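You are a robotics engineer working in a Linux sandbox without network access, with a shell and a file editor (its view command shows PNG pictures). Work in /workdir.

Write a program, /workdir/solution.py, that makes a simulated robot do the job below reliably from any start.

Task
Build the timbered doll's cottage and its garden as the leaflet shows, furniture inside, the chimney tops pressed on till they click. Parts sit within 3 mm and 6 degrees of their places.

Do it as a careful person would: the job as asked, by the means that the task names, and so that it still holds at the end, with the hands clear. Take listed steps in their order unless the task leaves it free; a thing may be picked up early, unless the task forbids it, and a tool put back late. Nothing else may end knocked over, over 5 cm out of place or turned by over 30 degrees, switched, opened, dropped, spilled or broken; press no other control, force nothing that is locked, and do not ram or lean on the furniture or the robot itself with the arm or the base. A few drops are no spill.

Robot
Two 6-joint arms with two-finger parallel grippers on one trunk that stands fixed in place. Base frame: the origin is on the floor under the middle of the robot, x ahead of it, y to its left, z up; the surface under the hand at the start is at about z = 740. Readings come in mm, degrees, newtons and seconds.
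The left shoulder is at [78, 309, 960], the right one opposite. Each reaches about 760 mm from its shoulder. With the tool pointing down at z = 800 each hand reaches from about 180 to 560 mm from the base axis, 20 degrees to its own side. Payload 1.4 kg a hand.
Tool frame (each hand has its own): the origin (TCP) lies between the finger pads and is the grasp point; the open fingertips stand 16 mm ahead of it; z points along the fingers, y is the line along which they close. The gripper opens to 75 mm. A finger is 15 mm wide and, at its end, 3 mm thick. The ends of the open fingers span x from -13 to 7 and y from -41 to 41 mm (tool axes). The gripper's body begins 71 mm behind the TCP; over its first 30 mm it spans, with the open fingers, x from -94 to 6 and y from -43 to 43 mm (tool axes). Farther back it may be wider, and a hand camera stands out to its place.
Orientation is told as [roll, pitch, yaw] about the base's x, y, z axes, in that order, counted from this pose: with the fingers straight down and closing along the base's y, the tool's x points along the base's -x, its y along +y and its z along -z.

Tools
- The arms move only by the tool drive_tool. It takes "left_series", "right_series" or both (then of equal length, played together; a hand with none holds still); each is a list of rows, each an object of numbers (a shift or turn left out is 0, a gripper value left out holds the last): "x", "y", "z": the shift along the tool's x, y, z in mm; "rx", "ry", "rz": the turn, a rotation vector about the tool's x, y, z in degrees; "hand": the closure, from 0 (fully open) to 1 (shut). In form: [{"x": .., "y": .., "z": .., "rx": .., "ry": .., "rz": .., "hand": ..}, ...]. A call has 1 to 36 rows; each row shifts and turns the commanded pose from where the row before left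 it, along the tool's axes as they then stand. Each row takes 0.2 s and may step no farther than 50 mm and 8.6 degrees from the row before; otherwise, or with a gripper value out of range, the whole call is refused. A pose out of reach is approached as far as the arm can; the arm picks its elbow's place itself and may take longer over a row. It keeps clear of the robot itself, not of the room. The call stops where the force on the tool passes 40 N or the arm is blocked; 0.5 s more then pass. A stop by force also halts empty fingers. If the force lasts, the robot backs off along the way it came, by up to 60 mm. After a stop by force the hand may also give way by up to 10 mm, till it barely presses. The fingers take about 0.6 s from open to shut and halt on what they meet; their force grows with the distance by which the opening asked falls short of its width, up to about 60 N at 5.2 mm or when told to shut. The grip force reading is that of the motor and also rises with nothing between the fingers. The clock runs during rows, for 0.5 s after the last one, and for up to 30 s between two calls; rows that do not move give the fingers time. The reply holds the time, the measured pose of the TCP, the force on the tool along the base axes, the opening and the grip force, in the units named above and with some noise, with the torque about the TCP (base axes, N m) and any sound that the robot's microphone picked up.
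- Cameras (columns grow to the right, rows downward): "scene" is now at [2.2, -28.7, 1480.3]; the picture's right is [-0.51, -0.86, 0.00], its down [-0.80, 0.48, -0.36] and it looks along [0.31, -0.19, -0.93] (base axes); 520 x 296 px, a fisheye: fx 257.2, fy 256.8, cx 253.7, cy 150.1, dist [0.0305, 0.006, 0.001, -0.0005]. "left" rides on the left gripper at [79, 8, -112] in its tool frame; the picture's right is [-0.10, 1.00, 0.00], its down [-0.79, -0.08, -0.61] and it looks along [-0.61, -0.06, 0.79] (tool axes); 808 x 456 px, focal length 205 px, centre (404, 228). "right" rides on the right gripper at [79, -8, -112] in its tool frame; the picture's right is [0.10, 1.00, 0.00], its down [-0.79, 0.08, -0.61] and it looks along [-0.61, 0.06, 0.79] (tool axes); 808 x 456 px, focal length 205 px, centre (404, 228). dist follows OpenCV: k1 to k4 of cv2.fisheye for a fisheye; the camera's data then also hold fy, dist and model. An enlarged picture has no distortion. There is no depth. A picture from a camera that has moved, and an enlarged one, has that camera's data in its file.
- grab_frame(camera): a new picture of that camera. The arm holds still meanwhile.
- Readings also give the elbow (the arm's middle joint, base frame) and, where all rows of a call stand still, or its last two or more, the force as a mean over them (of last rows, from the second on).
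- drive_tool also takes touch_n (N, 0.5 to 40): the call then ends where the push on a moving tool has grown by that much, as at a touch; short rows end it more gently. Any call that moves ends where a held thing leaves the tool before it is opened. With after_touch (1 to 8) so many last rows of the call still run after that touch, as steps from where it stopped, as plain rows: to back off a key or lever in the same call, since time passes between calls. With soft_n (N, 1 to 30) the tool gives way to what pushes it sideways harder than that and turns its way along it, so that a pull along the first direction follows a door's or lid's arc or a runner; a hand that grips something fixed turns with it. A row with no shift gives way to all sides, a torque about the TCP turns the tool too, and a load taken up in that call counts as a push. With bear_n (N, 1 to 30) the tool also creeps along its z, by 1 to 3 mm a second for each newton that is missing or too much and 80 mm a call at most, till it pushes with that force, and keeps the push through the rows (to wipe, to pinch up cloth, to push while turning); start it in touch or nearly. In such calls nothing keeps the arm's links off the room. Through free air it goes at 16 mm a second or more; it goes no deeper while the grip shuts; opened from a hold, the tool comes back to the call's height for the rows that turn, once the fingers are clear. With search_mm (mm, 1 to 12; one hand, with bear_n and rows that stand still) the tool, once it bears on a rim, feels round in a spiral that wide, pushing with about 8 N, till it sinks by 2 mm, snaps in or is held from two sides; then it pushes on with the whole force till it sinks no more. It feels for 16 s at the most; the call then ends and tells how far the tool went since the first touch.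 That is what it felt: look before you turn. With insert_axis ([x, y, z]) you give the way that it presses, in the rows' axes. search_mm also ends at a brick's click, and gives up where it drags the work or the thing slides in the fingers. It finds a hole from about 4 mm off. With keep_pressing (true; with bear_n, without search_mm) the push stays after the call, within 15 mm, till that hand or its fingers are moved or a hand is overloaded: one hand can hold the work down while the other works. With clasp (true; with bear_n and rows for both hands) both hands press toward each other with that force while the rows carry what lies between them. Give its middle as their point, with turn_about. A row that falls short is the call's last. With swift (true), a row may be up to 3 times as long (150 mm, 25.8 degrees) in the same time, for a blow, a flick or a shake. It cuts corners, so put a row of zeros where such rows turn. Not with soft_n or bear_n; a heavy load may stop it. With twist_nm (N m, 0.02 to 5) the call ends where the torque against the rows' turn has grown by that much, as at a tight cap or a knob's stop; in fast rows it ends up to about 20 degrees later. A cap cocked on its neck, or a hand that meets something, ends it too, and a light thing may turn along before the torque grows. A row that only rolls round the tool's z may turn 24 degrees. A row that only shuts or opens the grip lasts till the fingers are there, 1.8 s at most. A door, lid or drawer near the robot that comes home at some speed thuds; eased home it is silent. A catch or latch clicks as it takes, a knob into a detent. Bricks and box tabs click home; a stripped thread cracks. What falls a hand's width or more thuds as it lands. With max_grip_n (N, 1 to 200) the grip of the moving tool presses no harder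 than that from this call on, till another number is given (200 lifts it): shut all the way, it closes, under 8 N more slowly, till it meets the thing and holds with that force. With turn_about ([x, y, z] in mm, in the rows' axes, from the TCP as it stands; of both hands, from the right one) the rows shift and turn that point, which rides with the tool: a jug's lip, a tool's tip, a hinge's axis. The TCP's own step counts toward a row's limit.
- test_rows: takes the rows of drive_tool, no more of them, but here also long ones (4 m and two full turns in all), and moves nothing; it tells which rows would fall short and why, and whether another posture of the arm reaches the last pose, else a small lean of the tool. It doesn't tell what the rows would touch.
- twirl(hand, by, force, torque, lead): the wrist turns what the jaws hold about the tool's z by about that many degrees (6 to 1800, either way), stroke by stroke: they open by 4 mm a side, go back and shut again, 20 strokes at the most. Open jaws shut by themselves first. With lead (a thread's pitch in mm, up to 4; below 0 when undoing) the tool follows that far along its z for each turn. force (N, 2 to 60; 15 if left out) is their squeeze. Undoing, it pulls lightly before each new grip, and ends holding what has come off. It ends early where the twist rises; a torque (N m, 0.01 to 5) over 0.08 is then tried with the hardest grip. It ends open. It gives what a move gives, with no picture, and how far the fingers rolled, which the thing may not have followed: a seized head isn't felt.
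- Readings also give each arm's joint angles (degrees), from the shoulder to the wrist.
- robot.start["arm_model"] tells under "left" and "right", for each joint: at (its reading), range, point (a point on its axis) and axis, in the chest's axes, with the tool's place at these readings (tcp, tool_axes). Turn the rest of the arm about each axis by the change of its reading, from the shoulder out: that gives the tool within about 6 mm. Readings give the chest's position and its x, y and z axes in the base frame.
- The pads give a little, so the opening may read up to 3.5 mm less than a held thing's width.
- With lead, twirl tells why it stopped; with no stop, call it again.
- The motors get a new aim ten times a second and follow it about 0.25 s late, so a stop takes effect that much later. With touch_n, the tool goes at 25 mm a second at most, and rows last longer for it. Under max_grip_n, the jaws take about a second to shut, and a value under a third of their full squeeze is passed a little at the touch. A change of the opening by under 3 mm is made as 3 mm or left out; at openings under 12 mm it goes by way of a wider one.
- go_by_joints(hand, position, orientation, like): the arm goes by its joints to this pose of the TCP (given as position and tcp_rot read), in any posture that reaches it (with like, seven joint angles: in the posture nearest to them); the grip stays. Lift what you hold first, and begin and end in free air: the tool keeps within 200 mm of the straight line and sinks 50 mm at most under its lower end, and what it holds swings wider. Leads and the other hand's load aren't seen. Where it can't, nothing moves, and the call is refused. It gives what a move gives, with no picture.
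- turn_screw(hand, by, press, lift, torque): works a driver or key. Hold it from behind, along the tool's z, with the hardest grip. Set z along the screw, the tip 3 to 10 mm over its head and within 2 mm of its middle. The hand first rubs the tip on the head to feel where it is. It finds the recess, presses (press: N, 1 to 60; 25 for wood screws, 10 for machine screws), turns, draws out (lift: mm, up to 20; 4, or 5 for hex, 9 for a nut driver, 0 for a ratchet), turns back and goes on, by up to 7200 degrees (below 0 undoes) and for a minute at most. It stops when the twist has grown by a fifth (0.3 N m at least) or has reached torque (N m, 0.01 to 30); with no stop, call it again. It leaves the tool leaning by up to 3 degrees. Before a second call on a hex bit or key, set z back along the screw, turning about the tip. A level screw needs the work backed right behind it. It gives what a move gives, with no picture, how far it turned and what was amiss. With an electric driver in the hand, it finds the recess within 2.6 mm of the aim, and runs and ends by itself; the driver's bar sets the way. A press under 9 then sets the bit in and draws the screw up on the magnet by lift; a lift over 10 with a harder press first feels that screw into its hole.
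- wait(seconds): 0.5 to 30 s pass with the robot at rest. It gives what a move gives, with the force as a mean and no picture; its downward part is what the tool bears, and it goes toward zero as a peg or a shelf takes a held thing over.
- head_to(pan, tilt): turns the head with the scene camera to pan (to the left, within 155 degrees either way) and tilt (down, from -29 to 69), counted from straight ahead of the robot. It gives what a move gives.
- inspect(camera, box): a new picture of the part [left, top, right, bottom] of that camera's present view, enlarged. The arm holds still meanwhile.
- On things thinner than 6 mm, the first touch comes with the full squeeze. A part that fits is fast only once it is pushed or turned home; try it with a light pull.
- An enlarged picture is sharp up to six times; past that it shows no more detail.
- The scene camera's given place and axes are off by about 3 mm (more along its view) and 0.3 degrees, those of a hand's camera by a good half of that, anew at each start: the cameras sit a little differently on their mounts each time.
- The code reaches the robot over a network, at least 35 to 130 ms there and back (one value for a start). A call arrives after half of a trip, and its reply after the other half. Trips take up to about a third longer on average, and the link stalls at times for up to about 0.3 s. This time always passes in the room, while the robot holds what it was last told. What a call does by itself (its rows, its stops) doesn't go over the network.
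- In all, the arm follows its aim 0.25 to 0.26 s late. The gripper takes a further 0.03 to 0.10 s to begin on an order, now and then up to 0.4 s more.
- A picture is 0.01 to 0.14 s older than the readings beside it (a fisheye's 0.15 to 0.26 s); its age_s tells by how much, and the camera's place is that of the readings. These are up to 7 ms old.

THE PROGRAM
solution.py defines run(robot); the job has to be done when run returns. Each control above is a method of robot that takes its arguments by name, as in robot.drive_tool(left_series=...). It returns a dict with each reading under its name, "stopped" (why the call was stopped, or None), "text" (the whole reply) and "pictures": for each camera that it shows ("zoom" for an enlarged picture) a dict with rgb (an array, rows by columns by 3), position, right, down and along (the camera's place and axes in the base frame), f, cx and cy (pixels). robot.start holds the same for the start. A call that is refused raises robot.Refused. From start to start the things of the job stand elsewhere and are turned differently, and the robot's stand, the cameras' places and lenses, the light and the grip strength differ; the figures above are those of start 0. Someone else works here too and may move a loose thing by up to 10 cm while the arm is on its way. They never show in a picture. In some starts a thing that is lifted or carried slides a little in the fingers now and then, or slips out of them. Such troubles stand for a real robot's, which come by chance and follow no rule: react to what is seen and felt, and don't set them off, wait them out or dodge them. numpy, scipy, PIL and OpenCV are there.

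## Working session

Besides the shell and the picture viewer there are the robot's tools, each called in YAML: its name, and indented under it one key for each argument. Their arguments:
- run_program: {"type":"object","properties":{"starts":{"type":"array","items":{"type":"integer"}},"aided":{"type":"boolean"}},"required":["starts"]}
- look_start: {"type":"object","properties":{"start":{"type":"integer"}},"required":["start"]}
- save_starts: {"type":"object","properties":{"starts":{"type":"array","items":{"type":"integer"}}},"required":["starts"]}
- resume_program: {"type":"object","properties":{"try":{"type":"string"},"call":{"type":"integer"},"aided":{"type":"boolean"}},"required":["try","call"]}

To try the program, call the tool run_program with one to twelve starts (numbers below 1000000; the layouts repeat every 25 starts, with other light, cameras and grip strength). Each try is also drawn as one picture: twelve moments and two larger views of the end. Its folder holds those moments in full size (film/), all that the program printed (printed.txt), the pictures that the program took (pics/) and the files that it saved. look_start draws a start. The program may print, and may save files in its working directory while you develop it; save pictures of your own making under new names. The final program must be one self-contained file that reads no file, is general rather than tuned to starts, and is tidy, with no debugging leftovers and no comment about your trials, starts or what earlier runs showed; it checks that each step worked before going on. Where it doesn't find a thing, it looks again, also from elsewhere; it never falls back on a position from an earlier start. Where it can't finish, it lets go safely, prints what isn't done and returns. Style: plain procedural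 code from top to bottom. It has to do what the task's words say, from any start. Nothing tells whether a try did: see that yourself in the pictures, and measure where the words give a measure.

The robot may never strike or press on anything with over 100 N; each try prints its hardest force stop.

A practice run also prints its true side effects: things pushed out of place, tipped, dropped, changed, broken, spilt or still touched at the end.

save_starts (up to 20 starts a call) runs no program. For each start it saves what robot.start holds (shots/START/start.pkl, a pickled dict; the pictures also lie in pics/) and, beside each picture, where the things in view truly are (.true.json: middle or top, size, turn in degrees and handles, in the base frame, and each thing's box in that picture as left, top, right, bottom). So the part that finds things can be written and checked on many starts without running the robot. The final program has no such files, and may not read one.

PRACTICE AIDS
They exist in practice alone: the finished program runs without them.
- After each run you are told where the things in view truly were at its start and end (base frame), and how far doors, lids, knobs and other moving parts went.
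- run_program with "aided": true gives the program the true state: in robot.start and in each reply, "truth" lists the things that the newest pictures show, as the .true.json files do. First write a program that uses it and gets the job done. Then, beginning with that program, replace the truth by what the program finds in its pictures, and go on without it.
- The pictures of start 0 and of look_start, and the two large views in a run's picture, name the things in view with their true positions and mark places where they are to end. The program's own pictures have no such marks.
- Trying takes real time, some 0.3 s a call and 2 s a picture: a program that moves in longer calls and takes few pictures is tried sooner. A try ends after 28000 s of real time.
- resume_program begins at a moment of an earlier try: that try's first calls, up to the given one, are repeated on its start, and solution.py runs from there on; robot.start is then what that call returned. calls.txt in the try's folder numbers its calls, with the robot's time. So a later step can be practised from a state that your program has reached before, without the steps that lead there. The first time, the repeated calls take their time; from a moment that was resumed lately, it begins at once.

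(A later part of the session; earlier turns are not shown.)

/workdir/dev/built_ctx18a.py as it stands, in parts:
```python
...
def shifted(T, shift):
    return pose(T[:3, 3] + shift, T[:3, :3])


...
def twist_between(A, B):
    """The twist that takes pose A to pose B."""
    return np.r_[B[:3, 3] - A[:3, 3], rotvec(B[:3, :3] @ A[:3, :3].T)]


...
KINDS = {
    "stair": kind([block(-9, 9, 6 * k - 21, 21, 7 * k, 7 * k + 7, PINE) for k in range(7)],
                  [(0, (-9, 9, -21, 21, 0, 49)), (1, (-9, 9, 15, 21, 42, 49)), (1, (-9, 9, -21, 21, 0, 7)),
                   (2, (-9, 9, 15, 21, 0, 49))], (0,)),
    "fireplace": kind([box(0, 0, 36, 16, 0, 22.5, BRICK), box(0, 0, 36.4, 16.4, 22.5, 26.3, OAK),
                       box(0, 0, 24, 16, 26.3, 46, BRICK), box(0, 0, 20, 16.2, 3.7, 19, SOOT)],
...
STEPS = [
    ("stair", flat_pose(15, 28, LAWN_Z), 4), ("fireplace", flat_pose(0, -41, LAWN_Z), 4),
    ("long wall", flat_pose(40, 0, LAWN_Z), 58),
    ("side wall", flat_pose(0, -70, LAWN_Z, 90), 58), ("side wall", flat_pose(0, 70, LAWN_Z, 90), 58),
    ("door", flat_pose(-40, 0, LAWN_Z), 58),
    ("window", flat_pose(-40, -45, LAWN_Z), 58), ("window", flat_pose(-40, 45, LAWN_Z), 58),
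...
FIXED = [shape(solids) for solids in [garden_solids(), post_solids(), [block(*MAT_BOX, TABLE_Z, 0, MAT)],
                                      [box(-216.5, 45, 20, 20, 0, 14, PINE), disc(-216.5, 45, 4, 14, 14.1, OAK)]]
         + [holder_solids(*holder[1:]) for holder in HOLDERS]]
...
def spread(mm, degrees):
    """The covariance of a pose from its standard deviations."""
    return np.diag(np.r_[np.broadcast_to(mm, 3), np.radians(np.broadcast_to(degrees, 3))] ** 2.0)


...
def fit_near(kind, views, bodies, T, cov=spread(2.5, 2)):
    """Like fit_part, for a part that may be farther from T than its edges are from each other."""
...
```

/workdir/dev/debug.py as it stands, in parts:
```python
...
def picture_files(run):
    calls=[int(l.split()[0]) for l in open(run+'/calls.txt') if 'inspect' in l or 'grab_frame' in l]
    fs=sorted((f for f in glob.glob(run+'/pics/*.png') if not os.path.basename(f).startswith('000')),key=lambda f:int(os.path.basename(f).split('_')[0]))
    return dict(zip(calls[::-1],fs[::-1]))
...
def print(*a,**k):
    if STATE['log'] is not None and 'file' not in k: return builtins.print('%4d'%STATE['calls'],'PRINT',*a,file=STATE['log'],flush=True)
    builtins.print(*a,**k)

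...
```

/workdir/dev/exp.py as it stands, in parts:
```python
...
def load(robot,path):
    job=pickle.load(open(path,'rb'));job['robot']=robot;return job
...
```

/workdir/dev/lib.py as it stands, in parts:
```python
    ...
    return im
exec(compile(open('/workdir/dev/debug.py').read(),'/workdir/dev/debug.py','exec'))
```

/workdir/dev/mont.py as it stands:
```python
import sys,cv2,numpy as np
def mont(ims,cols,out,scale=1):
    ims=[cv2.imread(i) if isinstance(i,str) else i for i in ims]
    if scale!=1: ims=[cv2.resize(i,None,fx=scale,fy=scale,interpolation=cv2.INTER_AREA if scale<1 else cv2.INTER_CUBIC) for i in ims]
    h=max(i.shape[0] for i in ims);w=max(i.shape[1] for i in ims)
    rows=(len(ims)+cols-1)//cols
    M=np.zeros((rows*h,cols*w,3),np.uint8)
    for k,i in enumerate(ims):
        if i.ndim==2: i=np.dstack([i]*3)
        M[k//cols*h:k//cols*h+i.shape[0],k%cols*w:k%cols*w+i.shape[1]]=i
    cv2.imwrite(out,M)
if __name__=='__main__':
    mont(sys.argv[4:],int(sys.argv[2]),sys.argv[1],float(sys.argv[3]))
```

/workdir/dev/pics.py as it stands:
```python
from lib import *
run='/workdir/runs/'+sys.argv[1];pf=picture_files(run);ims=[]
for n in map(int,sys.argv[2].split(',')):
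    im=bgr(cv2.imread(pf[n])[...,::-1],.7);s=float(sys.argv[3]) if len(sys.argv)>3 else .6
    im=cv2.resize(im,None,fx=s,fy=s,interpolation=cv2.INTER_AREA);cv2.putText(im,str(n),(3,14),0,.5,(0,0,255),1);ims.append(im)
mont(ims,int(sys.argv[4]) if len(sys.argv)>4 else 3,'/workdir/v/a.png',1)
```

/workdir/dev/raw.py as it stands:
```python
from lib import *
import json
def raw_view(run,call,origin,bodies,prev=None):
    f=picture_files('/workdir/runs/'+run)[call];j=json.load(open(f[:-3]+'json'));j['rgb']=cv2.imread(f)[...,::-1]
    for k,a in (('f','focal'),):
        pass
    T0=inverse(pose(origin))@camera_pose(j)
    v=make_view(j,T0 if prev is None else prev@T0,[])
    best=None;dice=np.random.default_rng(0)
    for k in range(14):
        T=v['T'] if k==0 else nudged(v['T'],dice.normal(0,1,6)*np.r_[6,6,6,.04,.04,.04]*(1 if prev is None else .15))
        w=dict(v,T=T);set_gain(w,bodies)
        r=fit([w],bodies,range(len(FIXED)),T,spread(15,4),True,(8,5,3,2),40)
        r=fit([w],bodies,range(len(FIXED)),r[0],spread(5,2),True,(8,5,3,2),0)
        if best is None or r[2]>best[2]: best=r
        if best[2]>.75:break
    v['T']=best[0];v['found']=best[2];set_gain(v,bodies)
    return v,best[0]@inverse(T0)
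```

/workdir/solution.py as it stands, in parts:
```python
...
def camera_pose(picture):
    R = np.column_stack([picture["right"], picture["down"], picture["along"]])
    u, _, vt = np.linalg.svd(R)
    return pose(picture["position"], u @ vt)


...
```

View /workdir/runs/069_start212/film.png

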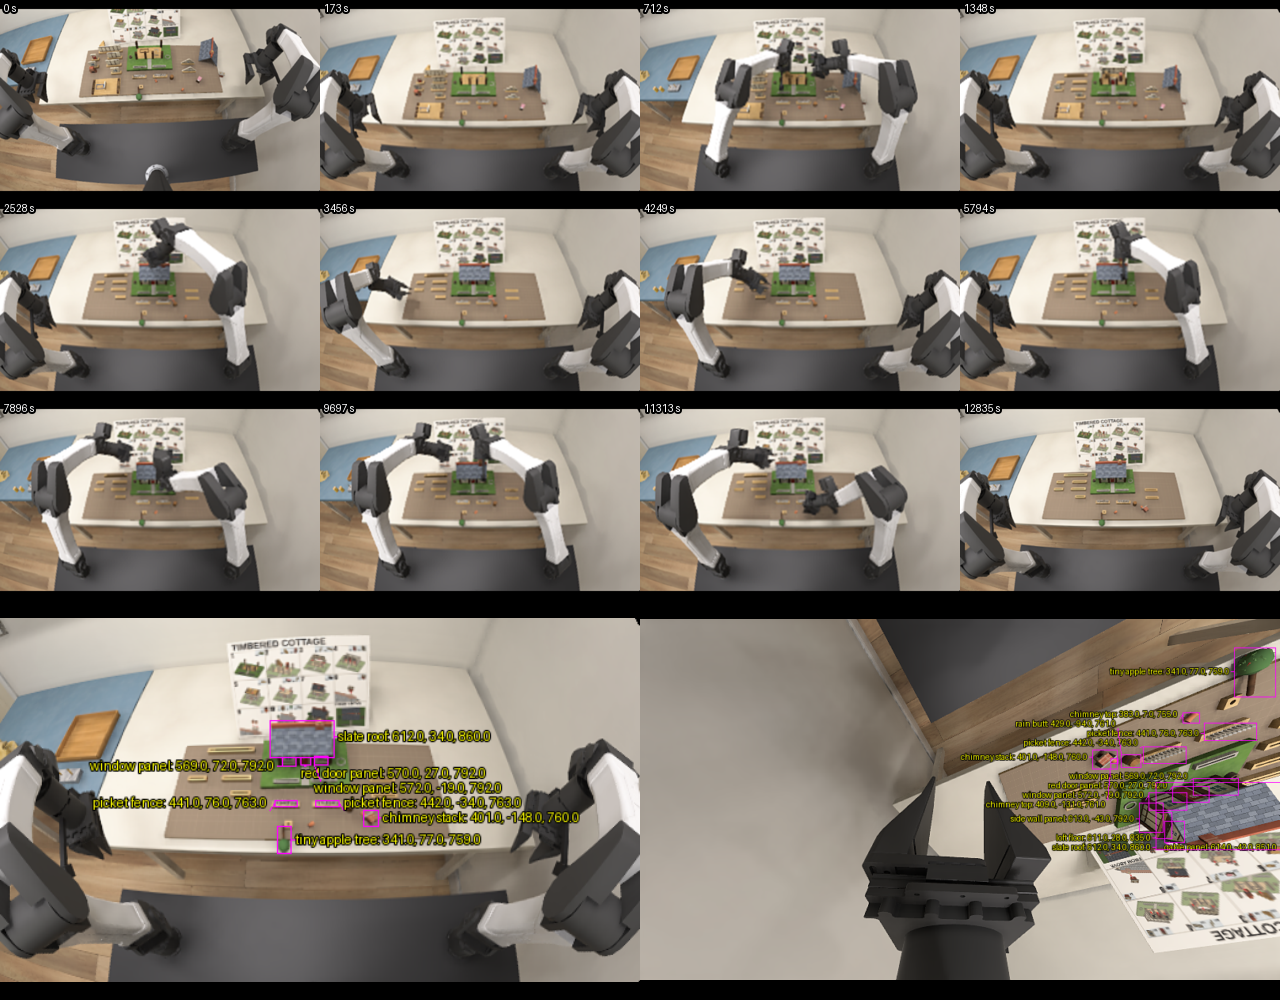

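```bash
cd /workdir && cmp solution.py runs/069_start212/solution.py && echo same; cat runs/069_start212/printed.txt | head -5 | cut -c1-200; ls runs/069_start212/film; awk '$2>2150 && $2<3100' runs/069_start212/calls.txt | awk '{printf "%s:%s:%s ", $1,int($2),substr($4,1,1)}' | fold -w 220
```

```text
same
pressing the pot: the right arm was stopped: stopped in row 1 (right hand): the arm was blocked; the commanded pose is now the measured one
pressing the pot: the right arm was stopped: stopped in row 1 (right hand): the arm was blocked; the commanded pose is now the measured one
advance: the chimney is not in its place
advance: the chimney does not go in
advance: the chimney does not go in
00_0s.png
01_173s.png
02_712s.png
03_1348s.png
04_2528s.png
05_3456s.png
06_4249s.png
07_5794s.png
08_7896s.png
09_9697s.png
10_11313s.png
11_12835s.png
1050:2151:d 1051:2151:g 1052:2152:i 1053:2161:d 1054:2167:d 1055:2169:d 1056:2169:g 1057:2170:i 1058:2171:i 1059:2173:d 1060:2175:d 1061:2178:d 1062:2180:d 1063:2182:d 1064:2184:d 1065:2186:d 1066:2187:d 1067:2189:d 1068
:2197:d 1069:2200:d 1070:2202:d 1071:2209:d 1072:2209:g 1073:2209:i 1074:2210:g 1075:2210:i 1076:2216:d 1077:2218:d 1078:2220:d 1079:2222:d 1080:2222:i 1081:2222:i 1082:2228:d 1083:2228:d 1084:2229:d 1085:2231:d 1086:223
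1:g 1087:2232:i 1088:2232:i 1089:2235:d 1090:2242:d 1091:2249:d 1092:2249:i 1093:2258:d 1094:2260:d 1095:2260:g 1096:2260:i 1097:2261:i 1098:2263:d 1099:2265:d 1100:2268:d 1101:2270:d 1102:2272:d 1103:2273:d 1104:2274:d 
1105:2274:d 1106:2275:d 1107:2276:d 1108:2277:d 1109:2278:d 1110:2278:d 1111:2279:d 1112:2280:d 1113:2281:d 1114:2282:d 1115:2284:d 1116:2284:i 1117:2285:i 1118:2287:d 1119:2293:d 1120:2293:i 1121:2301:d 1122:2303:d 1123
:2303:g 1124:2303:i 1125:2305:i 1126:2307:d 1127:2309:d 1128:2312:d 1129:2314:d 1130:2316:d 1131:2317:d 1132:2318:d 1133:2318:d 1134:2319:d 1135:2320:d 1136:2321:d 1137:2321:d 1138:2322:d 1139:2324:d 1140:2325:d 1141:232
6:d 1142:2328:d 1143:2328:g 1144:2328:i 1145:2329:i 1146:2331:d 1147:2337:d 1148:2337:i 1149:2346:d 1150:2348:d 1151:2348:g 1152:2348:i 1153:2349:i 1154:2352:d 1155:2354:d 1156:2356:d 1157:2357:d 1158:2359:d 1159:2360:d 
1160:2362:d 1161:2369:d 1162:2369:g 1163:2370:i 1164:2370:g 1165:2370:i 1166:2370:i 1167:2371:i 1168:2374:d 1169:2376:d 1170:2378:d 1171:2380:d 1172:2380:i 1173:2381:i 1174:2383:d 1175:2385:d 1176:2385:g 1177:2386:i 1178
:2386:i 1179:2388:d 1180:2389:d 1181:2390:d 1182:2392:d 1183:2392:g 1184:2393:i 1185:2393:i 1186:2395:d 1187:2401:d 1188:2407:d 1189:2407:i 1190:2416:d 1191:2418:d 1192:2418:g 1193:2420:i 1194:2422:i 1195:2424:d 1196:242
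6:d 1197:2429:d 1198:2430:d 1199:2432:d 1200:2434:d 1201:2435:d 1202:2436:d 1203:2437:d 1204:2438:d 1205:2439:d 1206:2439:d 1207:2440:d 1208:2441:d 1209:2442:d 1210:2443:d 1211:2443:d 1212:2444:d 1213:2445:d 1214:2446:d 
1215:2452:d 1216:2452:g 1217:2453:i 1218:2454:g 1219:2454:i 1220:2456:d 1221:2457:d 1222:2458:d 1223:2459:d 1224:2460:d 1225:2460:d 1226:2460:i 1227:2462:i 1228:2463:d 1229:2464:d 1230:2465:d 1231:2466:d 1232:2466:i 1233
:2467:i 1234:2469:d 1235:2470:d 1236:2470:d 1237:2471:d 1238:2472:d 1239:2473:d 1240:2473:g 1241:2474:i 1242:2475:i 1243:2477:d 1244:2478:d 1245:2479:d 1246:2479:d 1247:2480:d 1248:2480:i 1249:2481:i 1250:2483:d 1251:248
4:d 1252:2485:d 1253:2486:d 1254:2488:d 1255:2488:g 1256:2488:i 1257:2489:i 1258:2492:d 1259:2497:d 1260:2504:d 1261:2504:i 1262:2514:d 1263:2516:d 1264:2516:g 1265:2517:i 1266:2518:i 1267:2524:d 1268:2524:g 1269:2524:i 
1270:2528:d 1271:2528:g 1272:2528:i 1273:2531:i 1274:2533:i 1275:2533:i 1276:2534:i 1277:2542:d 1278:2547:d 1279:2547:g 1280:2548:i 1281:2550:i 1282:2551:i 1283:2551:i 1284:2551:i 1285:2552:i 1286:2552:i 1287:2553:i 1288
:2553:i 1289:2554:i 1290:2554:i 1291:2555:i 1292:2555:i 1293:2561:d 1294:2566:d 1295:2566:g 1296:2566:i 1297:2567:i 1298:2573:d 1299:2577:d 1300:2577:g 1301:2578:i 1302:2580:i 1303:2585:d 1304:2589:d 1305:2589:g 1306:259
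0:i 1307:2596:d 1308:2601:d 1309:2601:g 1310:2601:i 1311:2607:d 1312:2607:g 1313:2607:i 1314:2610:i 1315:2610:i 1316:2610:i 1317:2611:i 1318:2611:i 1319:2612:i 1320:2617:d 1321:2622:d 1322:2622:g 1323:2622:i 1324:2624:i 
1325:2625:i 1326:2630:d 1327:2633:d 1328:2633:g 1329:2633:i 1330:2635:i 1331:2636:i 1332:2636:i 1333:2640:d 1334:2643:d 1335:2643:g 1336:2644:i 1337:2649:d 1338:2654:d 1339:2654:g 1340:2654:i 1341:2664:d 1342:2665:d 1343
:2665:g 1344:2666:i 1345:2668:i 1346:2668:i 1347:2668:i 1348:2669:i 1349:2669:i 1350:2670:i 1351:2676:d 1352:2680:d 1353:2680:g 1354:2680:i 1355:2682:i 1356:2683:i 1357:2683:i 1358:2688:d 1359:2692:d 1360:2692:g 1361:269
3:i 1362:2695:i 1363:2696:i 1364:2700:d 1365:2705:d 1366:2705:g 1367:2706:i 1368:2712:d 1369:2716:d 1370:2716:g 1371:2716:i 1372:2723:d 1373:2723:g 1374:2723:i 1375:2725:i 1376:2726:i 1377:2726:i 1378:2727:i 1379:2727:i 
1380:2728:i 1381:2728:i 1382:2729:i 1383:2729:i 1384:2735:d 1385:2740:d 1386:2740:g 1387:2740:i 1388:2742:i 1389:2743:i 1390:2743:i 1391:2743:i 1392:2748:d 1393:2754:d 1394:2754:g 1395:2754:i 1396:2756:i 1397:2757:i 1398
:2757:i 1399:2758:i 1400:2763:d 1401:2768:d 1402:2768:g 1403:2769:i 1404:2775:d 1405:2780:d 1406:2780:g 1407:2780:i 1408:2787:d 1409:2792:d 1410:2792:g 1411:2793:i 1412:2802:d 1413:2803:d 1414:2803:g 1415:2803:i 1416:280
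6:i 1417:2808:i 1418:2809:i 1419:2809:i 1420:2810:i 1421:2818:d 1422:2824:d 1423:2824:g 1424:2824:i 1425:2827:i 1426:2827:i 1427:2827:i 1428:2828:i 1429:2829:i 1430:2829:i 1431:2830:i 1432:2830:i 1433:2831:i 1434:2836:d 
1435:2841:d 1436:2841:g 1437:2841:i 1438:2843:i 1439:2848:d 1440:2853:d 1441:2853:g 1442:2853:i 1443:2855:i 1444:2860:d 1445:2865:d 1446:2865:g 1447:2865:i 1448:2872:d 1449:2877:d 1450:2877:g 1451:2877:i 1452:2883:d 1453
:2883:g 1454:2883:i 1455:2886:i 1456:2886:i 1457:2886:i 1458:2887:i 1459:2887:i 1460:2888:i 1461:2893:d 1462:2898:d 1463:2898:g 1464:2899:i 1465:2901:i 1466:2901:i 1467:2906:d 1468:2909:d 1469:2909:g 1470:2910:i 1471:291
2:i 1472:2912:i 1473:2913:i 1474:2916:d 1475:2920:d 1476:2920:g 1477:2920:i 1478:2925:d 1479:2930:d 1480:2931:g 1481:2931:i 1482:2941:d 1483:2942:d 1484:2942:g 1485:2942:i 1486:2944:i 1487:2945:i 1488:2945:i 1489:2946:i 
1490:2952:d 1491:2956:d 1492:2956:g 1493:2956:i 1494:2958:i 1495:2958:i 1496:2959:i 1497:2963:d 1498:2968:d 1499:2968:g 1500:2968:i 1501:2971:i 1502:2976:d 1503:2980:d 1504:2981:g 1505:2981:i 1506:2988:d 1507:2991:d 1508
:2991:g 1509:2992:i 1510:2998:d 1511:2998:g 1512:2998:i 1513:3001:i 1514:3001:i 1515:3001:i 1516:3002:i 1517:3002:i 1518:3003:i 1519:3003:i 1520:3004:i 1521:3004:i 1522:3010:d 1523:3015:d 1524:3015:g 1525:3015:i 1526:301
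7:i 1527:3018:i 1528:3018:i 1529:3023:d 1530:3028:d 1531:3028:g 1532:3029:i 1533:3031:i 1534:3031:i 1535:3032:i 1536:3032:i 1537:3038:d 1538:3043:d 1539:3043:g 1540:3043:i 1541:3050:d 1542:3055:d 1543:3055:g 1544:3055:i 
1545:3062:d 1546:3067:d 1547:3067:g 1548:3067:i 1549:3076:d 1550:3077:d 1551:3077:g 1552:3078:i 1553:3081:i 1554:3082:i 1555:3083:i 1556:3083:i 1557:3084:i 1558:3092:d 1559:3098:d 1560:3098:g 1561:3098:i 
```

```bash
cd /workdir && grep -n "def bear_down" -A22 src/*.py | cut -d- -f3- | cut -c1-170; grep -n "def drive" -A34 src/f_move.py src/d_arm.py | cut -d- -f3- | cut -c1-170; grep -n "def pressing_grip" -A22 src/*.py | cut -d- -f3- | cut -c1-170; grep -n "def goal_of" -A14 src/*.py | cut -d- -f3- | cut -c1-170; grep -n "def let_go" -A24 src/*.py | cut -d- -f3- | cut -c1-170; sed -n 455,476p src/i_work.py
```

```text
src/i_work.py:447:def bear_down(job, hand, tool, newtons):
    """Pushes straight down at a true pose and steers against drift; returns the tool's error.

    What the joints give behind their motors shows as a sinking that the tool does not share.
    Across the ridge, a chimney under load holds the tool in place by itself.
    """
    arm = job["arms"][hand]
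    drive(job, hand, [aim_for(arm, tool, -Z * newtons)], still=0)
    give = twist_between(tool_of(arm), tool_of(arm, -Z * newtons))[:3]
    error = twist_between(tool_of(arm), tool)[:3]
    error -= np.clip(error[2] / give[2], 0, 1.3) * give
    arm["bias"][:2] += 0.7 * error[:2] * [newtons < 7, 1]
    DEBUG("   pressed", newtons, -error, "give", give, "bias", arm["bias"][:2], "F", arm["force"], job["clicks"])
    return error


def measure_stack(job, hands):
    """Measures the roof and the chimney; returns how far the chimney leans across the ridge, and both have slid along it."""
    roof, chimney = stack = [part for part in job["parts"] if part["kind"] in ("roof", "chimney")]
    views = [look(job, hand, np.r_[corners_of(KINDS["roof"], roof["T"], 20), np.zeros((1, 3))]) for hand in hands]
    for part in stack:
        T, _, found = fit_near(KINDS[part["kind"]], views, scenery(job, [part]), part["T"], spread((1, 2, 0.4), 0.5))
        DEBUG("   stack", part["kind"], "%.2f" % found, ["%.2f" % v["found"] for v in views], twist_between(part["goal"], T)[:3], np.degrees(twist_between(part["goal"], T
src/f_move.py:38:def drive(job, hand, aims, still=1, opening=None, **options):
    """Takes the commanded pose through the aims, which are poses as the robot reckons them."""
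    arm = job["arms"][hand]
    aims = [off_trunk(aim, arm["width"]) for aim in aims]
    rows = rows_through(arm["aim"], aims) + [{"x": 0.0} for _ in range(still)]
    if opening is not None:
        rows[0]["hand"] = float(np.clip(1 - opening / FULL_OPENING, 0, 1))
    arm["aim"] = aims[-1] if aims else arm["aim"]
    for first in range(0, len(rows), 36):
        note_reply(job, job["robot"].drive_tool(**{hand + "_series": rows[first:first + 36]}, **options))
        DEBUG_call(job, hand, len(rows))
        if job["reply"]["stopped"]:
            arm["aim"], arm["bias"] = chain(arm, arm["q"])[0], np.zeros(6)
            raise Mishap(f"the {hand} arm was stopped: {job['reply']['stopped']}")
        if "out of reach" in job["reply"]["text"] and (first + 36 < len(rows) or is_astray(arm, 9, 3)):
            arm["aim"], arm["bias"] = chain(arm, arm["q"])[0], np.zeros(6)
            raise Mishap(f"the {hand} arm fell short of its aim")


def set_opening(job, hand, opening, **options):
    drive(job, hand, [], opening=opening, **options)


def eased(arm, a, b, pace):
    """Aims from the angles a to b that start and end gently, at most pace millimetres apart."""
    count = int(1.5 * max(np.linalg.norm((b - a) * LEVERS) / pace, np.abs(b - a).max() / 8)) + 1
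    return [chain(arm, a + (b - a) * (3 - 2 * s) * s * s)[0] for s in np.arange(1, count + 1) / count]


def room_around(job, hand):
    arm = job["arms"][hand]
    return arm_clearance(arm, surroundings(job, hand), arm["q"], arm["width"], TRAVEL_ROOM, load_of(arm))


def get_clear(job, hand):
src/i_work.py:429:def pressing_grip(job, part):
    """The way to take a standing pot in which the arm is stiffest against a push down, or None."""
    kind, grounds, options = KINDS[part["kind"]], widened(ground_of(job, [part])), []
    grips = grips_of(kind)
    for hand, arm in job["arms"].items():
        for angle in range(0, 360, 15):
            # The fingers have to stay clear of the chimney's cap as the pot sinks.
            stance = stances(arm, grips, shifted(part["T"] @ flat_pose(0, 0, 0, angle), -4.5 * Z)[None], 25, grounds)
            stance["tool"] = pose(4.5 * Z) @ stance["tool"]
            cost = stance["cost"] + grips["cost"] + 2 * bad_luck(part, hand, stance["tool"])
            for k in np.argsort(cost)[:min(4, np.isfinite(cost).sum())]:
                give = gap(aim_for(arm, stance["tool"][k]), aim_for(arm, stance["tool"][k], -10 * Z))[0] / 10
                options.append((cost[k] + 2 * give, {**some_of(stance, k), **some_of(grips, k), "hand": hand, "expected": -np.inf}))
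    options.sort(key=lambda option: option[0])
    DEBUG("pot press", [(round(c, 1), leg["hand"], round(angle_between(leg["tool"][:3, 2], -Z))) for c, leg in options[:4]])
    return next((leg for _, leg in options if arm_fits(job, part, leg["hand"], leg["tool"])), None)


def bear_down(job, hand, tool, newtons):
    """Pushes straight down at a true pose and steers against drift; returns the tool's error.

    What the joints give behind their motors shows as a sinking that the tool does not share.
    Across the ridge, a chimney under load holds the tool in place by itself.
src/e_plan.py:35:def goal_of(job, part):
    """Where a part belongs, given how the part that takes it has come to sit."""
    if part["kind"] not in BEARERS:
        return part["goal"]
    bearer = bearer_of(job, part)
    nominal = min(variants(KINDS[bearer["kind"]], bearer["goal"]), key=lambda T: gap(T, bearer["T"])[1])
    return bearer["T"] @ inverse(nominal) @ part["goal"]


def bearer_of(job, part):
    return next((other for other in job["parts"] if other["kind"] == BEARERS.get(part["kind"])), None)


def fixed_bodies(job):
    return [(FIXED[k], job[name]) for name, members in SLIDERS.items() for k in members]
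src/i_work.py:200:def let_go(job, part):
    hand = part["hand"]
    relax(job, hand)
    opening = opening_for(job, part, hand, tool_of(job["arms"][hand]), part["width"])
    note_free(job, part, part_pose(job, part))
    withdraw(job, hand, opening)


def stand_up(job, part, lean, hands):
    """Loosens the grip on a panel that leans in the mouths of its grooves, and tips it upright by its top so that it slides down."""
    hand, kind, T = part["hand"], KINDS[part["kind"]], part_pose(job, part)
    arm, goal = job["arms"][hand], nearest_variant(kind, part["goal"], T)
    slack, (_, end, top) = 4 + 10 * np.tan(np.radians(abs(lean) + 8)), kind["shape"]["points"].max(0)
    pads = apply(inverse(part["in hand"]), FINGER_SKIN[FINGER_SKIN[:, 2] > -16] * [1, 0, 1])
    tip = min(pads, key=lambda point: point[2] + 100 * (abs(point[1]) > end - 3))
    rise = max(top - 16 - tip[2], 0)
    tool, push = shifted(tool_of(arm), rise * T[:3, 2]), -unit(T[:3, 2] * [1, 1, 0])
    wrist = apply(tool, WRIST)
    axis = np.cross(apply(T, tip + rise * Z) - wrist, push)

    def swung(start, distance):
        return turned(start, turn(axis, np.degrees(distance / np.linalg.norm(axis))), wrist)

    relax(job, hand)
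    note_free(job, part, T)
    give = twist_between(tool_of(arm), tool_of(arm, -Z * newtons))[:3]
    error = twist_between(tool_of(arm), tool)[:3]
    error -= np.clip(error[2] / give[2], 0, 1.3) * give
    arm["bias"][:2] += 0.7 * error[:2] * [newtons < 7, 1]
    DEBUG("   pressed", newtons, -error, "give", give, "bias", arm["bias"][:2], "F", arm["force"], job["clicks"])
    return error


def measure_stack(job, hands):
    """Measures the roof and the chimney; returns how far the chimney leans across the ridge, and both have slid along it."""
    roof, chimney = stack = [part for part in job["parts"] if part["kind"] in ("roof", "chimney")]
    views = [look(job, hand, np.r_[corners_of(KINDS["roof"], roof["T"], 20), np.zeros((1, 3))]) for hand in hands]
    for part in stack:
        T, _, found = fit_near(KINDS[part["kind"]], views, scenery(job, [part]), part["T"], spread((1, 2, 0.4), 0.5))
        DEBUG("   stack", part["kind"], "%.2f" % found, ["%.2f" % v["found"] for v in views], twist_between(part["goal"], T)[:3], np.degrees(twist_between(part["goal"], T)[3:]))
        DEBUG_view(views, scenery(job, [part]), dict(part, T=T), "stack")
        part["T"] = T if found > 0.4 else part["T"]
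    for pot in job["parts"]:
        if pot["clicked"] and not pot["hand"]:
            pot["T"] = goal_of(job, pot)
    return np.array([chimney["T"][0, 3] - roof["T"][0, 3], np.mean([part["T"][1, 3] - part["goal"][1, 3] for part in stack]), 0])
```

```bash
cd /workdir && python3 dev/pics.py 069_start212 1194,1216,1217,1218,1219,1226,1227,1232,1233,1241,1242,1248,1249,1255,1256,1257 0.45 4
```

```text
(no output)
```

View /workdir/v/a.png

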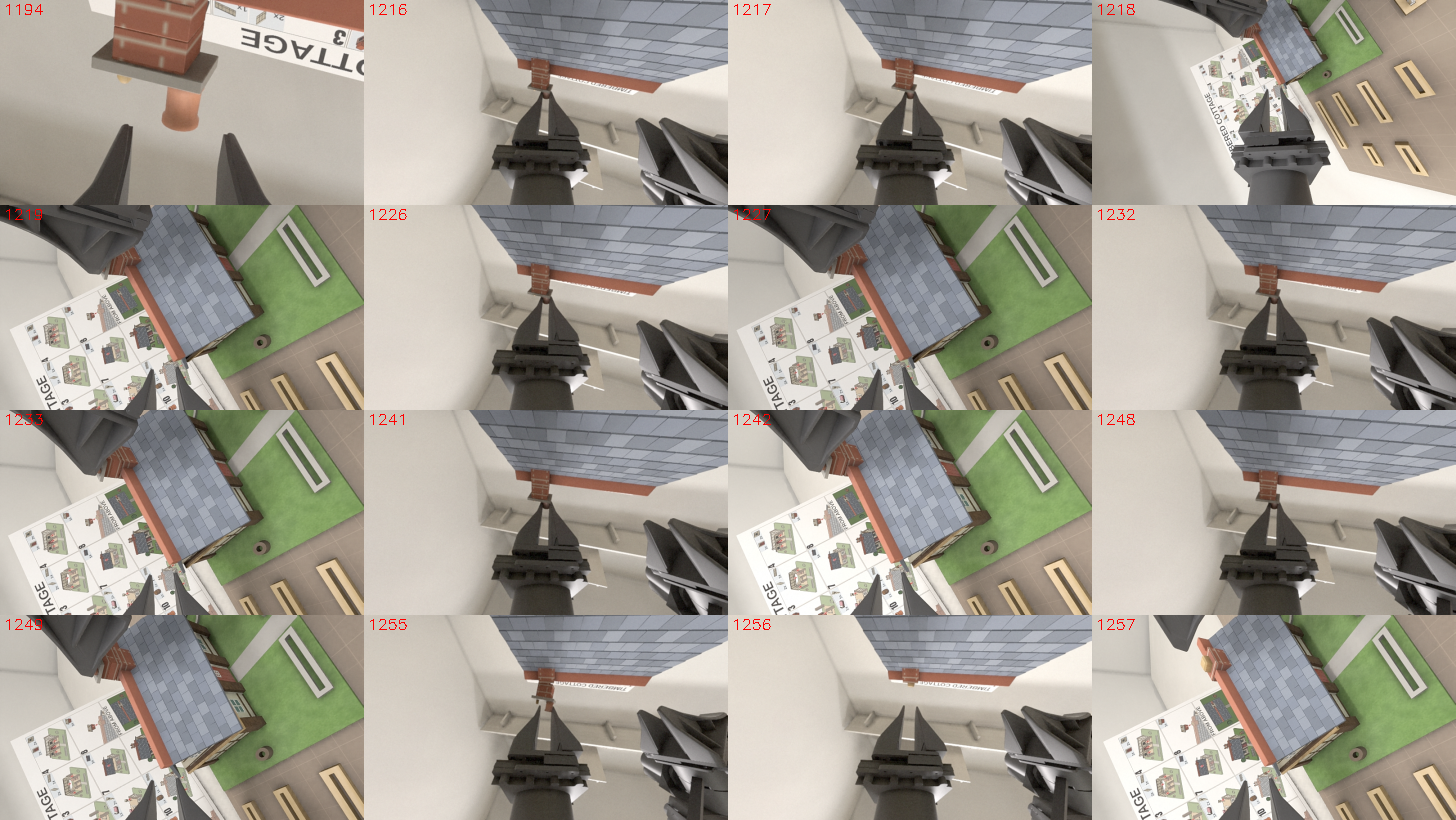

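```bash
cd /workdir && cat > /tmp/crop.py <<'EOF'
import sys,json
sys.path.insert(0,'/workdir/dev')
from lib import *
pf=picture_files('/workdir/runs/069_start212');ims=[]
for n in (1217,1226,1232,1241,1248,1255):
    im=cv2.imread(pf[n]);j=json.load(open(pf[n][:-3]+'json'))
    print(n,im.shape,np.round(j['position'],1),np.round(j['along'],3))
    c=im[90:250,310:490];c=cv2.resize(c,None,fx=1.35,fy=1.35,interpolation=cv2.INTER_CUBIC);cv2.putText(c,str(n),(3,14),0,.5,(0,0,255),1);ims.append(c)
for n in (1219,1227,1233,1242,1249,1257):
    im=cv2.imread(pf[n]);j=json.load(open(pf[n][:-3]+'json'))
    print(n,im.shape,np.round(j['position'],1))
    c=im[40:200,190:370];c=cv2.resize(c,None,fx=1.35,fy=1.35,interpolation=cv2.INTER_CUBIC);cv2.putText(c,str(n),(3,14),0,.5,(0,0,255),1);ims.append(c)
mont(ims,6,'/workdir/v/a.png',1)
EOF
python3 /tmp/crop.py; for s in 213 214 215 216 217 218 219 220 221 222 223 212; do ls -l --time-style=+%H:%M runs/069_start$s/solution.py runs/069_start$s/film.png | awk '{printf "%s ",$6}'; f=$(ls runs/069_start$s/pics | sed -n '1p;$p'); for g in $f; do ls -l --time-style=+%H:%M runs/069_start$s/pics/$g | awk '{printf "%s ",$6}'; done; echo $s; done
```

```text
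1217 (456, 808, 3) [467.   20.7 852.1] [ 0.76 -0.2   0.62]
1226 (456, 808, 3) [468.2  15.8 850.2] [ 0.75 -0.19  0.64]
1232 (456, 808, 3) [468.3  10.  849.4] [ 0.74 -0.18  0.65]
1241 (456, 808, 3) [469.8   3.4 848.1] [ 0.73 -0.17  0.66]
1248 (456, 808, 3) [473.1  -3.8 847.2] [ 0.73 -0.15  0.67]
1255 (456, 808, 3) [446.8  -5.  849.2] [ 0.72 -0.14  0.68]
1219 (456, 808, 3) [ 469.1  139.7 1010.5]
1227 (456, 808, 3) [ 469.3  139.4 1010.5]
1233 (456, 808, 3) [ 469.4  139.1 1010.4]
1242 (456, 808, 3) [ 469.5  138.9 1010.4]
1249 (456, 808, 3) [ 469.6  138.8 1010.4]
1257 (456, 808, 3) [ 469.8  138.6 1010.4]
00:00 00:03 00:00 00:00 213
00:00 00:03 00:00 00:00 214
00:00 00:03 00:00 00:00 215
00:00 00:03 00:00 00:00 216
00:00 00:03 00:00 00:00 217
00:00 00:02 00:00 00:00 218
00:00 00:02 00:00 00:00 219
00:00 00:03 00:00 00:00 220
00:00 00:02 00:00 00:00 221
00:00 00:03 00:00 00:00 222
00:00 00:02 00:00 00:00 223
00:00 00:03 00:00 00:00 212
```

View /workdir/v/a.png

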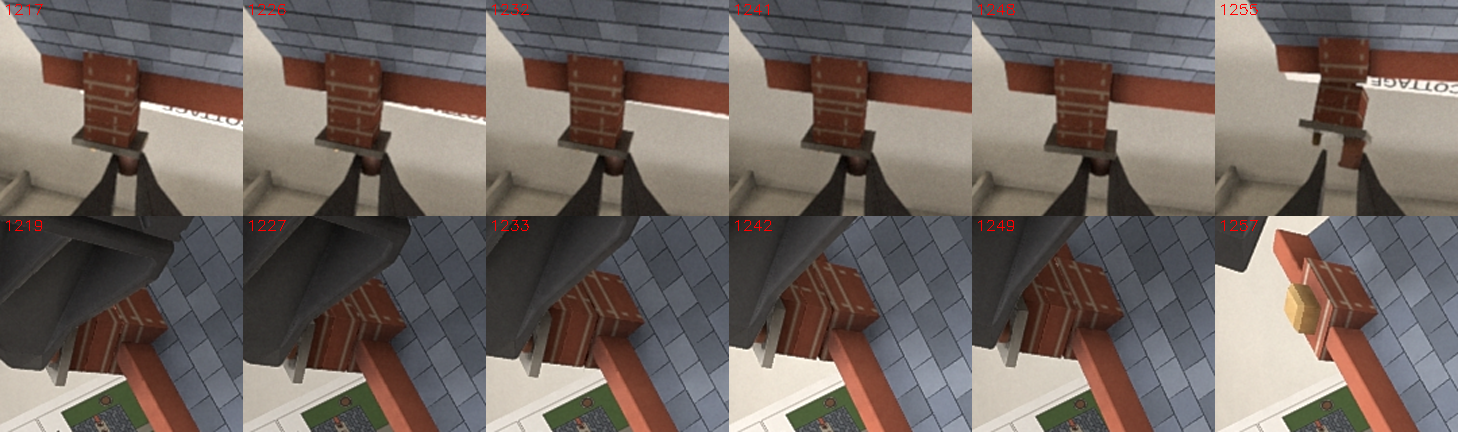

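```bash
cd /workdir; cat dev/lib.py | head -40; grep -n "def fit_near" -A16 src/*.py | cut -d- -f3- | cut -c1-190; grep -n "def fit_part" -A12 src/*.py | cut -d- -f3- | cut -c1-190; grep -n "^def look(" -A26 src/*.py | cut -d- -f3- | cut -c1-190; grep -n "^def locate" -A30 src/*.py | cut -d- -f3- | cut -c1-190; grep -n "^def scenery" -A8 src/*.py | cut -d- -f3- | cut -c1-190; grep -n "^def check_placed" -A26 src/*.py | cut -d- -f3- | cut -c1-190
```

```text
import glob,pickle,sys,time,os
for _k in('OMP','OPENBLAS','MKL'): os.environ[_k+'_NUM_THREADS']='1'
for _f in sorted(glob.glob('/workdir/src/[a-y]_*.py')): exec(compile(open(_f).read(),_f,'exec'))
cv2.setNumThreads(1);np.set_printoptions(precision=2,suppress=True,linewidth=160)
def render(view,bodies,step=1):
    w,h=view['size'];g=np.mgrid[0:h:step,0:w:step];px=np.c_[g[1].ravel(),g[0].ravel()].astype(float)
    out=np.concatenate([(lambda r:lit(r[1],r[2][:,2:]))(cast(bodies,view['T'][:3,3],rays(view,px[i:i+20000]))) for i in range(0,len(px),20000)])
    return out.reshape(g.shape[1:]+(3,))
def bgr(im,gamma=1): return np.ascontiguousarray((255*(np.clip(im,0,255)/255.)**gamma).astype(np.uint8)[...,::-1])
def overlay(view,bodies,wanted=None,scale=2,gamma=.75,crop=None):
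    im=cv2.resize(bgr(view['image'],gamma),None,fx=scale,fy=scale,interpolation=cv2.INTER_CUBIC)
    e=visible_edges(view,bodies,range(len(bodies)) if wanted is None else wanted,pitch=2,most=4000)
    if len(e['at']):
        px=project(view,edge_points(e,bodies))[0]
        off,q=edge_matches(view,e,px,3);r,w=pick_matches(off,q,np.zeros(len(px)),1.)
        for p,ww in zip(px,w):
            cv2.circle(im,tuple(int(v) for v in ((p+.5)*scale-.5)*16),12,(255,255,0) if ww>.1 else (255,0,255),-1,cv2.LINE_AA,4)
    if crop is not None:
        c=(project(view,np.array(crop[0],float))[0]*scale).astype(int);r=crop[1]
        im=cv2.getRectSubPix(im,(2*r,2*r),(float(c[0]),float(c[1])))
    return im
from mont import mont
def ortho(views,z,x0,x1,y0,y1,s=2.,grid=50):
    xs=np.arange(x1,x0,-1/s);ys=np.arange(y1,y0,-1/s)
    G=np.stack(np.broadcast_arrays(xs[:,None],ys[None,:],z),-1);out=np.zeros(G.shape,np.float32);best=np.zeros(G.shape[:2])
    for v in views:
        px,d=project(v,G);m=np.minimum(px,v['size']-1-px).min(-1);im=cv2.remap(v['image'],px.astype(np.float32),None,cv2.INTER_LINEAR)
        k=(m>best)&(d>0);out[k]=im[k];best[k]=m[k]
    im=bgr(out,.8)
    if grid:
        for x in range(int(x0//grid+1)*grid,int(x1),grid): cv2.putText(im,str(x),(0,int((x1-x)*s)+4),0,.4,(255,0,0));cv2.line(im,(35,int((x1-x)*s)),(45,int((x1-x)*s)),(255,0,0))
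        for y in range(int(y0//grid+1)*grid,int(y1),grid): cv2.putText(im,str(y),(int((y1-y)*s)-10,10),0,.4,(255,0,0));cv2.line(im,(int((y1-y)*s),14),(int((y1-y)*s),24),(255,0,0))
        for x in range(int(x0//grid+1)*grid,int(x1),grid):
            for y in range(int(y0//grid+1)*grid,int(y1),grid): cv2.drawMarker(im,(int((y1-y)*s),int((x1-x)*s)),(255,0,0),0,5)
    return im
def planeview(view,T,a,b,c,val,ra,rb,s=6.,grid=10,gamma=.6):
    """rectify on plane coord c=val of frame T; image right = axis a, image up = axis b"""
    u=np.arange(ra[0],ra[1],1/s);w=np.arange(rb[1],rb[0],-1/s);G=np.zeros((len(w),len(u),3));G[...,a]=u[None];G[...,b]=w[:,None];G[...,c]=val
    px=project(view,apply(T,G))[0];im=bgr(cv2.remap(view['image'],px.astype(np.float32),None,cv2.INTER_CUBIC),gamma)
    for x in range(int(ra[0]//grid+1)*grid,int(ra[1]),grid):
src/h_find.py:200:def fit_near(kind, views, bodies, T, cov=spread(2.5, 2)):
    """Like fit_part, for a part that may be farther from T than its edges are from each other."""
    tables, root, dice = [], np.linalg.cholesky(cov), np.random.default_rng(0)
    for view in views:
        edges = visible_edges(view, bodies + [(kind["shape"], T)], [len(bodies)], 4.0, 200)
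        if len(edges["at"]) > 5:
            points = apply(T, edges["at"])
            g = edge_gradient(view, points, edges["normal"])
            J = np.c_[g, np.cross(points - apply(T, kind["middle"]), g)] @ root
            reach = int(np.clip(2.5 * np.linalg.norm(J, axis=1).mean(), 8, 70))
            quality = edge_response(view, edges, project(view, points)[0], reach)[1].astype(np.float32)
            tables.append((J, reach, cv2.GaussianBlur(quality, (21, 1), 1 + reach / 25)))

    def rate(trials):
        agreed = [quality[np.arange(len(J)), np.clip(trials @ J.T + reach + 0.5, 0, 2 * reach).astype(int)].sum(1) / np.sqrt(len(J))
                  for J, reach, quality in tables]
        return sum(agreed) - 0.03 * (trials ** 2).sum(1)
src/h_find.py:196:def fit_part(kind, views, bodies, T, cov, reaches=(8, 5, 3, 2), search=0):
    return fit(views, bodies + [(kind["shape"], T)], [len(bodies)], T, cov, reaches=reaches, search=search)


def fit_near(kind, views, bodies, T, cov=spread(2.5, 2)):
    """Like fit_part, for a part that may be farther from T than its edges are from each other."""
    tables, root, dice = [], np.linalg.cholesky(cov), np.random.default_rng(0)
    for view in views:
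        edges = visible_edges(view, bodies + [(kind["shape"], T)], [len(bodies)], 4.0, 200)
        if len(edges["at"]) > 5:
            points = apply(T, edges["at"])
            g = edge_gradient(view, points, edges["normal"])
            J = np.c_[g, np.cross(points - apply(T, kind["middle"]), g)] @ root
src/g_look.py:47:def look(job, hand, points=None):
    """Takes a view with a hand's camera and places it by the fixed or built-in things in it, which teaches the arm's model.

    From a new place, a whole view goes before an enlarged one.
    """
    arm, whole = job["arms"][hand], points is None
    if whole:
        arm["looked"] = arm["q"]
    elif np.linalg.norm((arm["q"] - arm["looked"]) * LEVERS) > 70:
        look(job, hand)
    view, bodies = hand_picture(job, hand, points), scenery(job)
    H = camera_model(arm, arm["q"], arm["errors"])[1]
    cov = H @ arm["doubt"] @ H.T + MODEL_NOISE
    set_gain(view, bodies)
    blur = view["f"] * (np.sqrt(np.trace(cov[:3, :3])) / 250 + np.sqrt(np.trace(cov[3:, 3:])))
    fits = []
    for search in (int(min(40, 2 * blur)) if blur > 5 else 0, 30)[:1 + whole]:
        if not fits or fits[0][2] < 0.7:
            fits.append(fit([view], bodies, range(len(FIXED)), view["T"], cov + spread(3, 1), True, (8, 5, 3, 2)[not search:], search))
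    T, sure, view["found"] = max(fits, key=lambda result: result[2])
    trusted, built = whole, sum(part["done"] for part in job["parts"])
    if view["found"] <= 0.6 and built:
        fits += [fit([view], bodies, range(len(FIXED) + built), view["T"], cov + spread(2, 0.2), True, (8, 5, 3, 2), search)
                 for search in (0, 30)]
        trusted, (T, sure, view["found"]) = True, max(fits, key=lambda result: result[2])
    DEBUG_look(hand, view, T, sure)
    if view["found"] > 0.55:
src/g_look.py:10:def scenery(job, without=()):
    """The kit as far as it is known; the fixed bodies come first."""
    return fixed_bodies(job) + part_bodies(job, without)


def robot_masks(job, hands=HANDS):
    return [body for hand in hands for body in arm_bodies(job["arms"][hand])] + [(TRUNK_MASK, inverse(job["kit"]))]


src/i_work.py:362:def check_placed(job, part, hands):
    """Measures how a part that was let go sits, and marks it done if that is well."""
    kind, bodies, left_at = KINDS[part["kind"]], scenery(job, [part]), part["T"]
    goal = nearest_variant(kind, goal_of(job, part), left_at)
    part.update({"T": goal, "examined": False})
    views = [look(job, hand, np.r_[corners_of(kind, goal, 8), corners_of(kind, left_at, 8)]) for hand in hands]
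    T, found = fit_placed(job, dict(part, T=left_at), views, bodies)
    DEBUG("   placed %.2f off %.2f angle %.2f" % (found, *gap(T, nearest_variant(kind, goal, T))), T[:3, 3] - part["goal"][:3, 3])
    DEBUG_view(views, bodies, dict(part, T=T), "placed")
    if is_there(kind, T, views, bodies, found):
        part.update({"T": T, "examined": True})
        part["done"] = is_home(job, part)


def is_home(job, part):
    """Whether a part sits well in its place. A pot has to click first."""
    if part["T"] is None or part["kind"] == "pot" or not part["tried"]:
        return False
    off, angle = gap(part["T"], nearest_variant(KINDS[part["kind"]], goal_of(job, part), part["T"]))
    # The chimney and its pots will share the roof's error.
    return angle < 3.5 and off < (min(1.3 + 0.15 * len(part["tried"]), 2.2) if part["kind"] == "roof" else 2)


def is_wedged(part):
    """Whether a panel has stuck on its way down its grooves, and may yet be freed by a push."""
    if part["depth"] < 20 or part["hand"] or part["pushes"] > 2:
        return False
```

```bash
cd /workdir && sed -n 72,84p src/g_look.py; cat > dev/t212.py <<'EOF'
from raw import *
O=(594.4,20,749)
kitb=[(FIXED[k],np.eye(4)) for k in range(len(FIXED))]
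parts=[(KINDS[n]['shape'],g) for n,g,d in STEPS if n not in('pot','barrel','tree','fence','roof','chimney')]
roofg=[g for n,g,d in STEPS if n=='roof'][0];chg=[g for n,g,d in STEPS if n=='chimney'][0]
bodies=kitb+parts
v,prev=raw_view('069_start212',1218,O,bodies+[(KINDS['roof']['shape'],roofg)])
print('whole',v['found'])
ims=[]
for c in (1219,1227,1233,1242,1249):
    v,prev=raw_view('069_start212',c,O,bodies+[(KINDS['roof']['shape'],roofg)],prev)
    res=[]
    for y in range(8,-28,-4):
        T,_,f=fit_near(KINDS['roof'],[v],bodies,shifted(roofg,y*Y),spread((1,2,.4),.5))
        res.append((round(f,2),y,np.round(twist_between(roofg,T)[:3],1)))
    print(c,round(v['found'],2),*res,sep=' ')
EOF
timeout 200 python3 dev/t212.py
```

```text
    DEBUG_look(hand, view, T, sure)
    if view["found"] > 0.55:
        learn_arm(arm, T, sure + MODEL_NOISE, trusted and view["found"] > 0.7)
        expected = camera_model(arm, arm["q"], arm["errors"])[0]
        view["T"] = nudged(T, sure @ np.linalg.solve(sure + H @ arm["doubt"] @ H.T + MODEL_NOISE, twist_between(T, expected)))
        set_gain(view, bodies)
    return view


def fisheye_pixels(picture, points):
    local = apply(inverse(camera_pose(picture)), points)
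    radius = np.hypot(local[..., 0], local[..., 1]) + 1e-9
    angle = np.arctan2(radius, local[..., 2])
whole 0.893404397068621
1219 0.88 (0.59, 8, array([0.7, 4.2, 0.4])) (0.71, 4, array([ 1.9,  3.5, -0.1])) (0.7, 0, array([ 1.9,  3.4, -0.1])) (0.55, -4, array([ 1.9, -3.2, -0.2])) (0.5, -8, array([ 1.8, -9.6, -0. ])) (0.52, -12, array([ 1.9, -9.8, -0.1])) (0.49, -16, array([  2. , -15.9,   0. ])) (0.38, -20, array([  0.8, -20.8,   0.3])) (0.39, -24, array([  0.7, -21.7,   0.4]))
1227 0.89 (0.51, 8, array([0.4, 5.3, 0.8])) (0.6, 4, array([0.7, 2.4, 0.4])) (0.69, 0, array([ 1.9,  1.7, -0.1])) (0.48, -4, array([ 0.4, -3.9,  0.5])) (0.56, -8, array([ 2. , -5.1, -0.1])) (0.43, -12, array([  1.4, -11.4,   0.1])) (0.42, -16, array([  0.4, -16.7,   0.7])) (0.5, -20, array([  1.9, -17.8,  -0. ])) (0.35, -24, array([  1.1, -24. ,   0.2]))
1233 0.89 (0.52, 8, array([0.9, 7.6, 0.8])) (0.65, 4, array([0.9, 0.1, 0.8])) (0.66, 0, array([0.9, 0. , 0.8])) (0.66, -4, array([ 0.9, -0.1,  0.8])) (0.53, -8, array([ 0.8, -6.7,  0.7])) (0.47, -12, array([  0.8, -12.8,   0.6])) (0.46, -16, array([  0.8, -13.1,   0.6])) (0.45, -20, array([  0.8, -19.4,   0.6])) (0.43, -24, array([  0.8, -25.3,   0.8]))
1242 0.89 (0.2, 8, array([3.8, 6.7, 0.5])) (0.21, 4, array([3.8, 4.1, 0.5])) (0.27, 0, array([ 3.4, -4.1,  0.6])) (0.67, -4, array([ 4. , -4.3,  1.1])) (0.67, -8, array([ 4.1, -4.4,  1.1])) (0.55, -12, array([  4. , -10.5,   0.7])) (0.49, -16, array([  3.8, -16.9,   0.7])) (0.43, -20, array([  3.6, -22.3,   0.7])) (0.45, -24, array([  3.5, -23.5,   0.6]))
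1249 0.9 (0.16, 8, array([0.4, 7. , 0.1])) (0.16, 4, array([ 0.4,  4.3, -0. ])) (0.19, 0, array([ 0.3, -4.4,  0.3])) (0.19, -4, array([ 0.4, -4.9,  0.1])) (0.17, -8, array([ 2.1, -6.4,  0.1])) (0.18, -12, array([ 2.3, -6.7,  0. ])) (0.12, -16, array([  0.3, -18. ,  -0. ])) (0.11, -20, array([  0.4, -18.8,   0. ])) (0.1, -24, array([  0.4, -24.1,  -0. ]))
```

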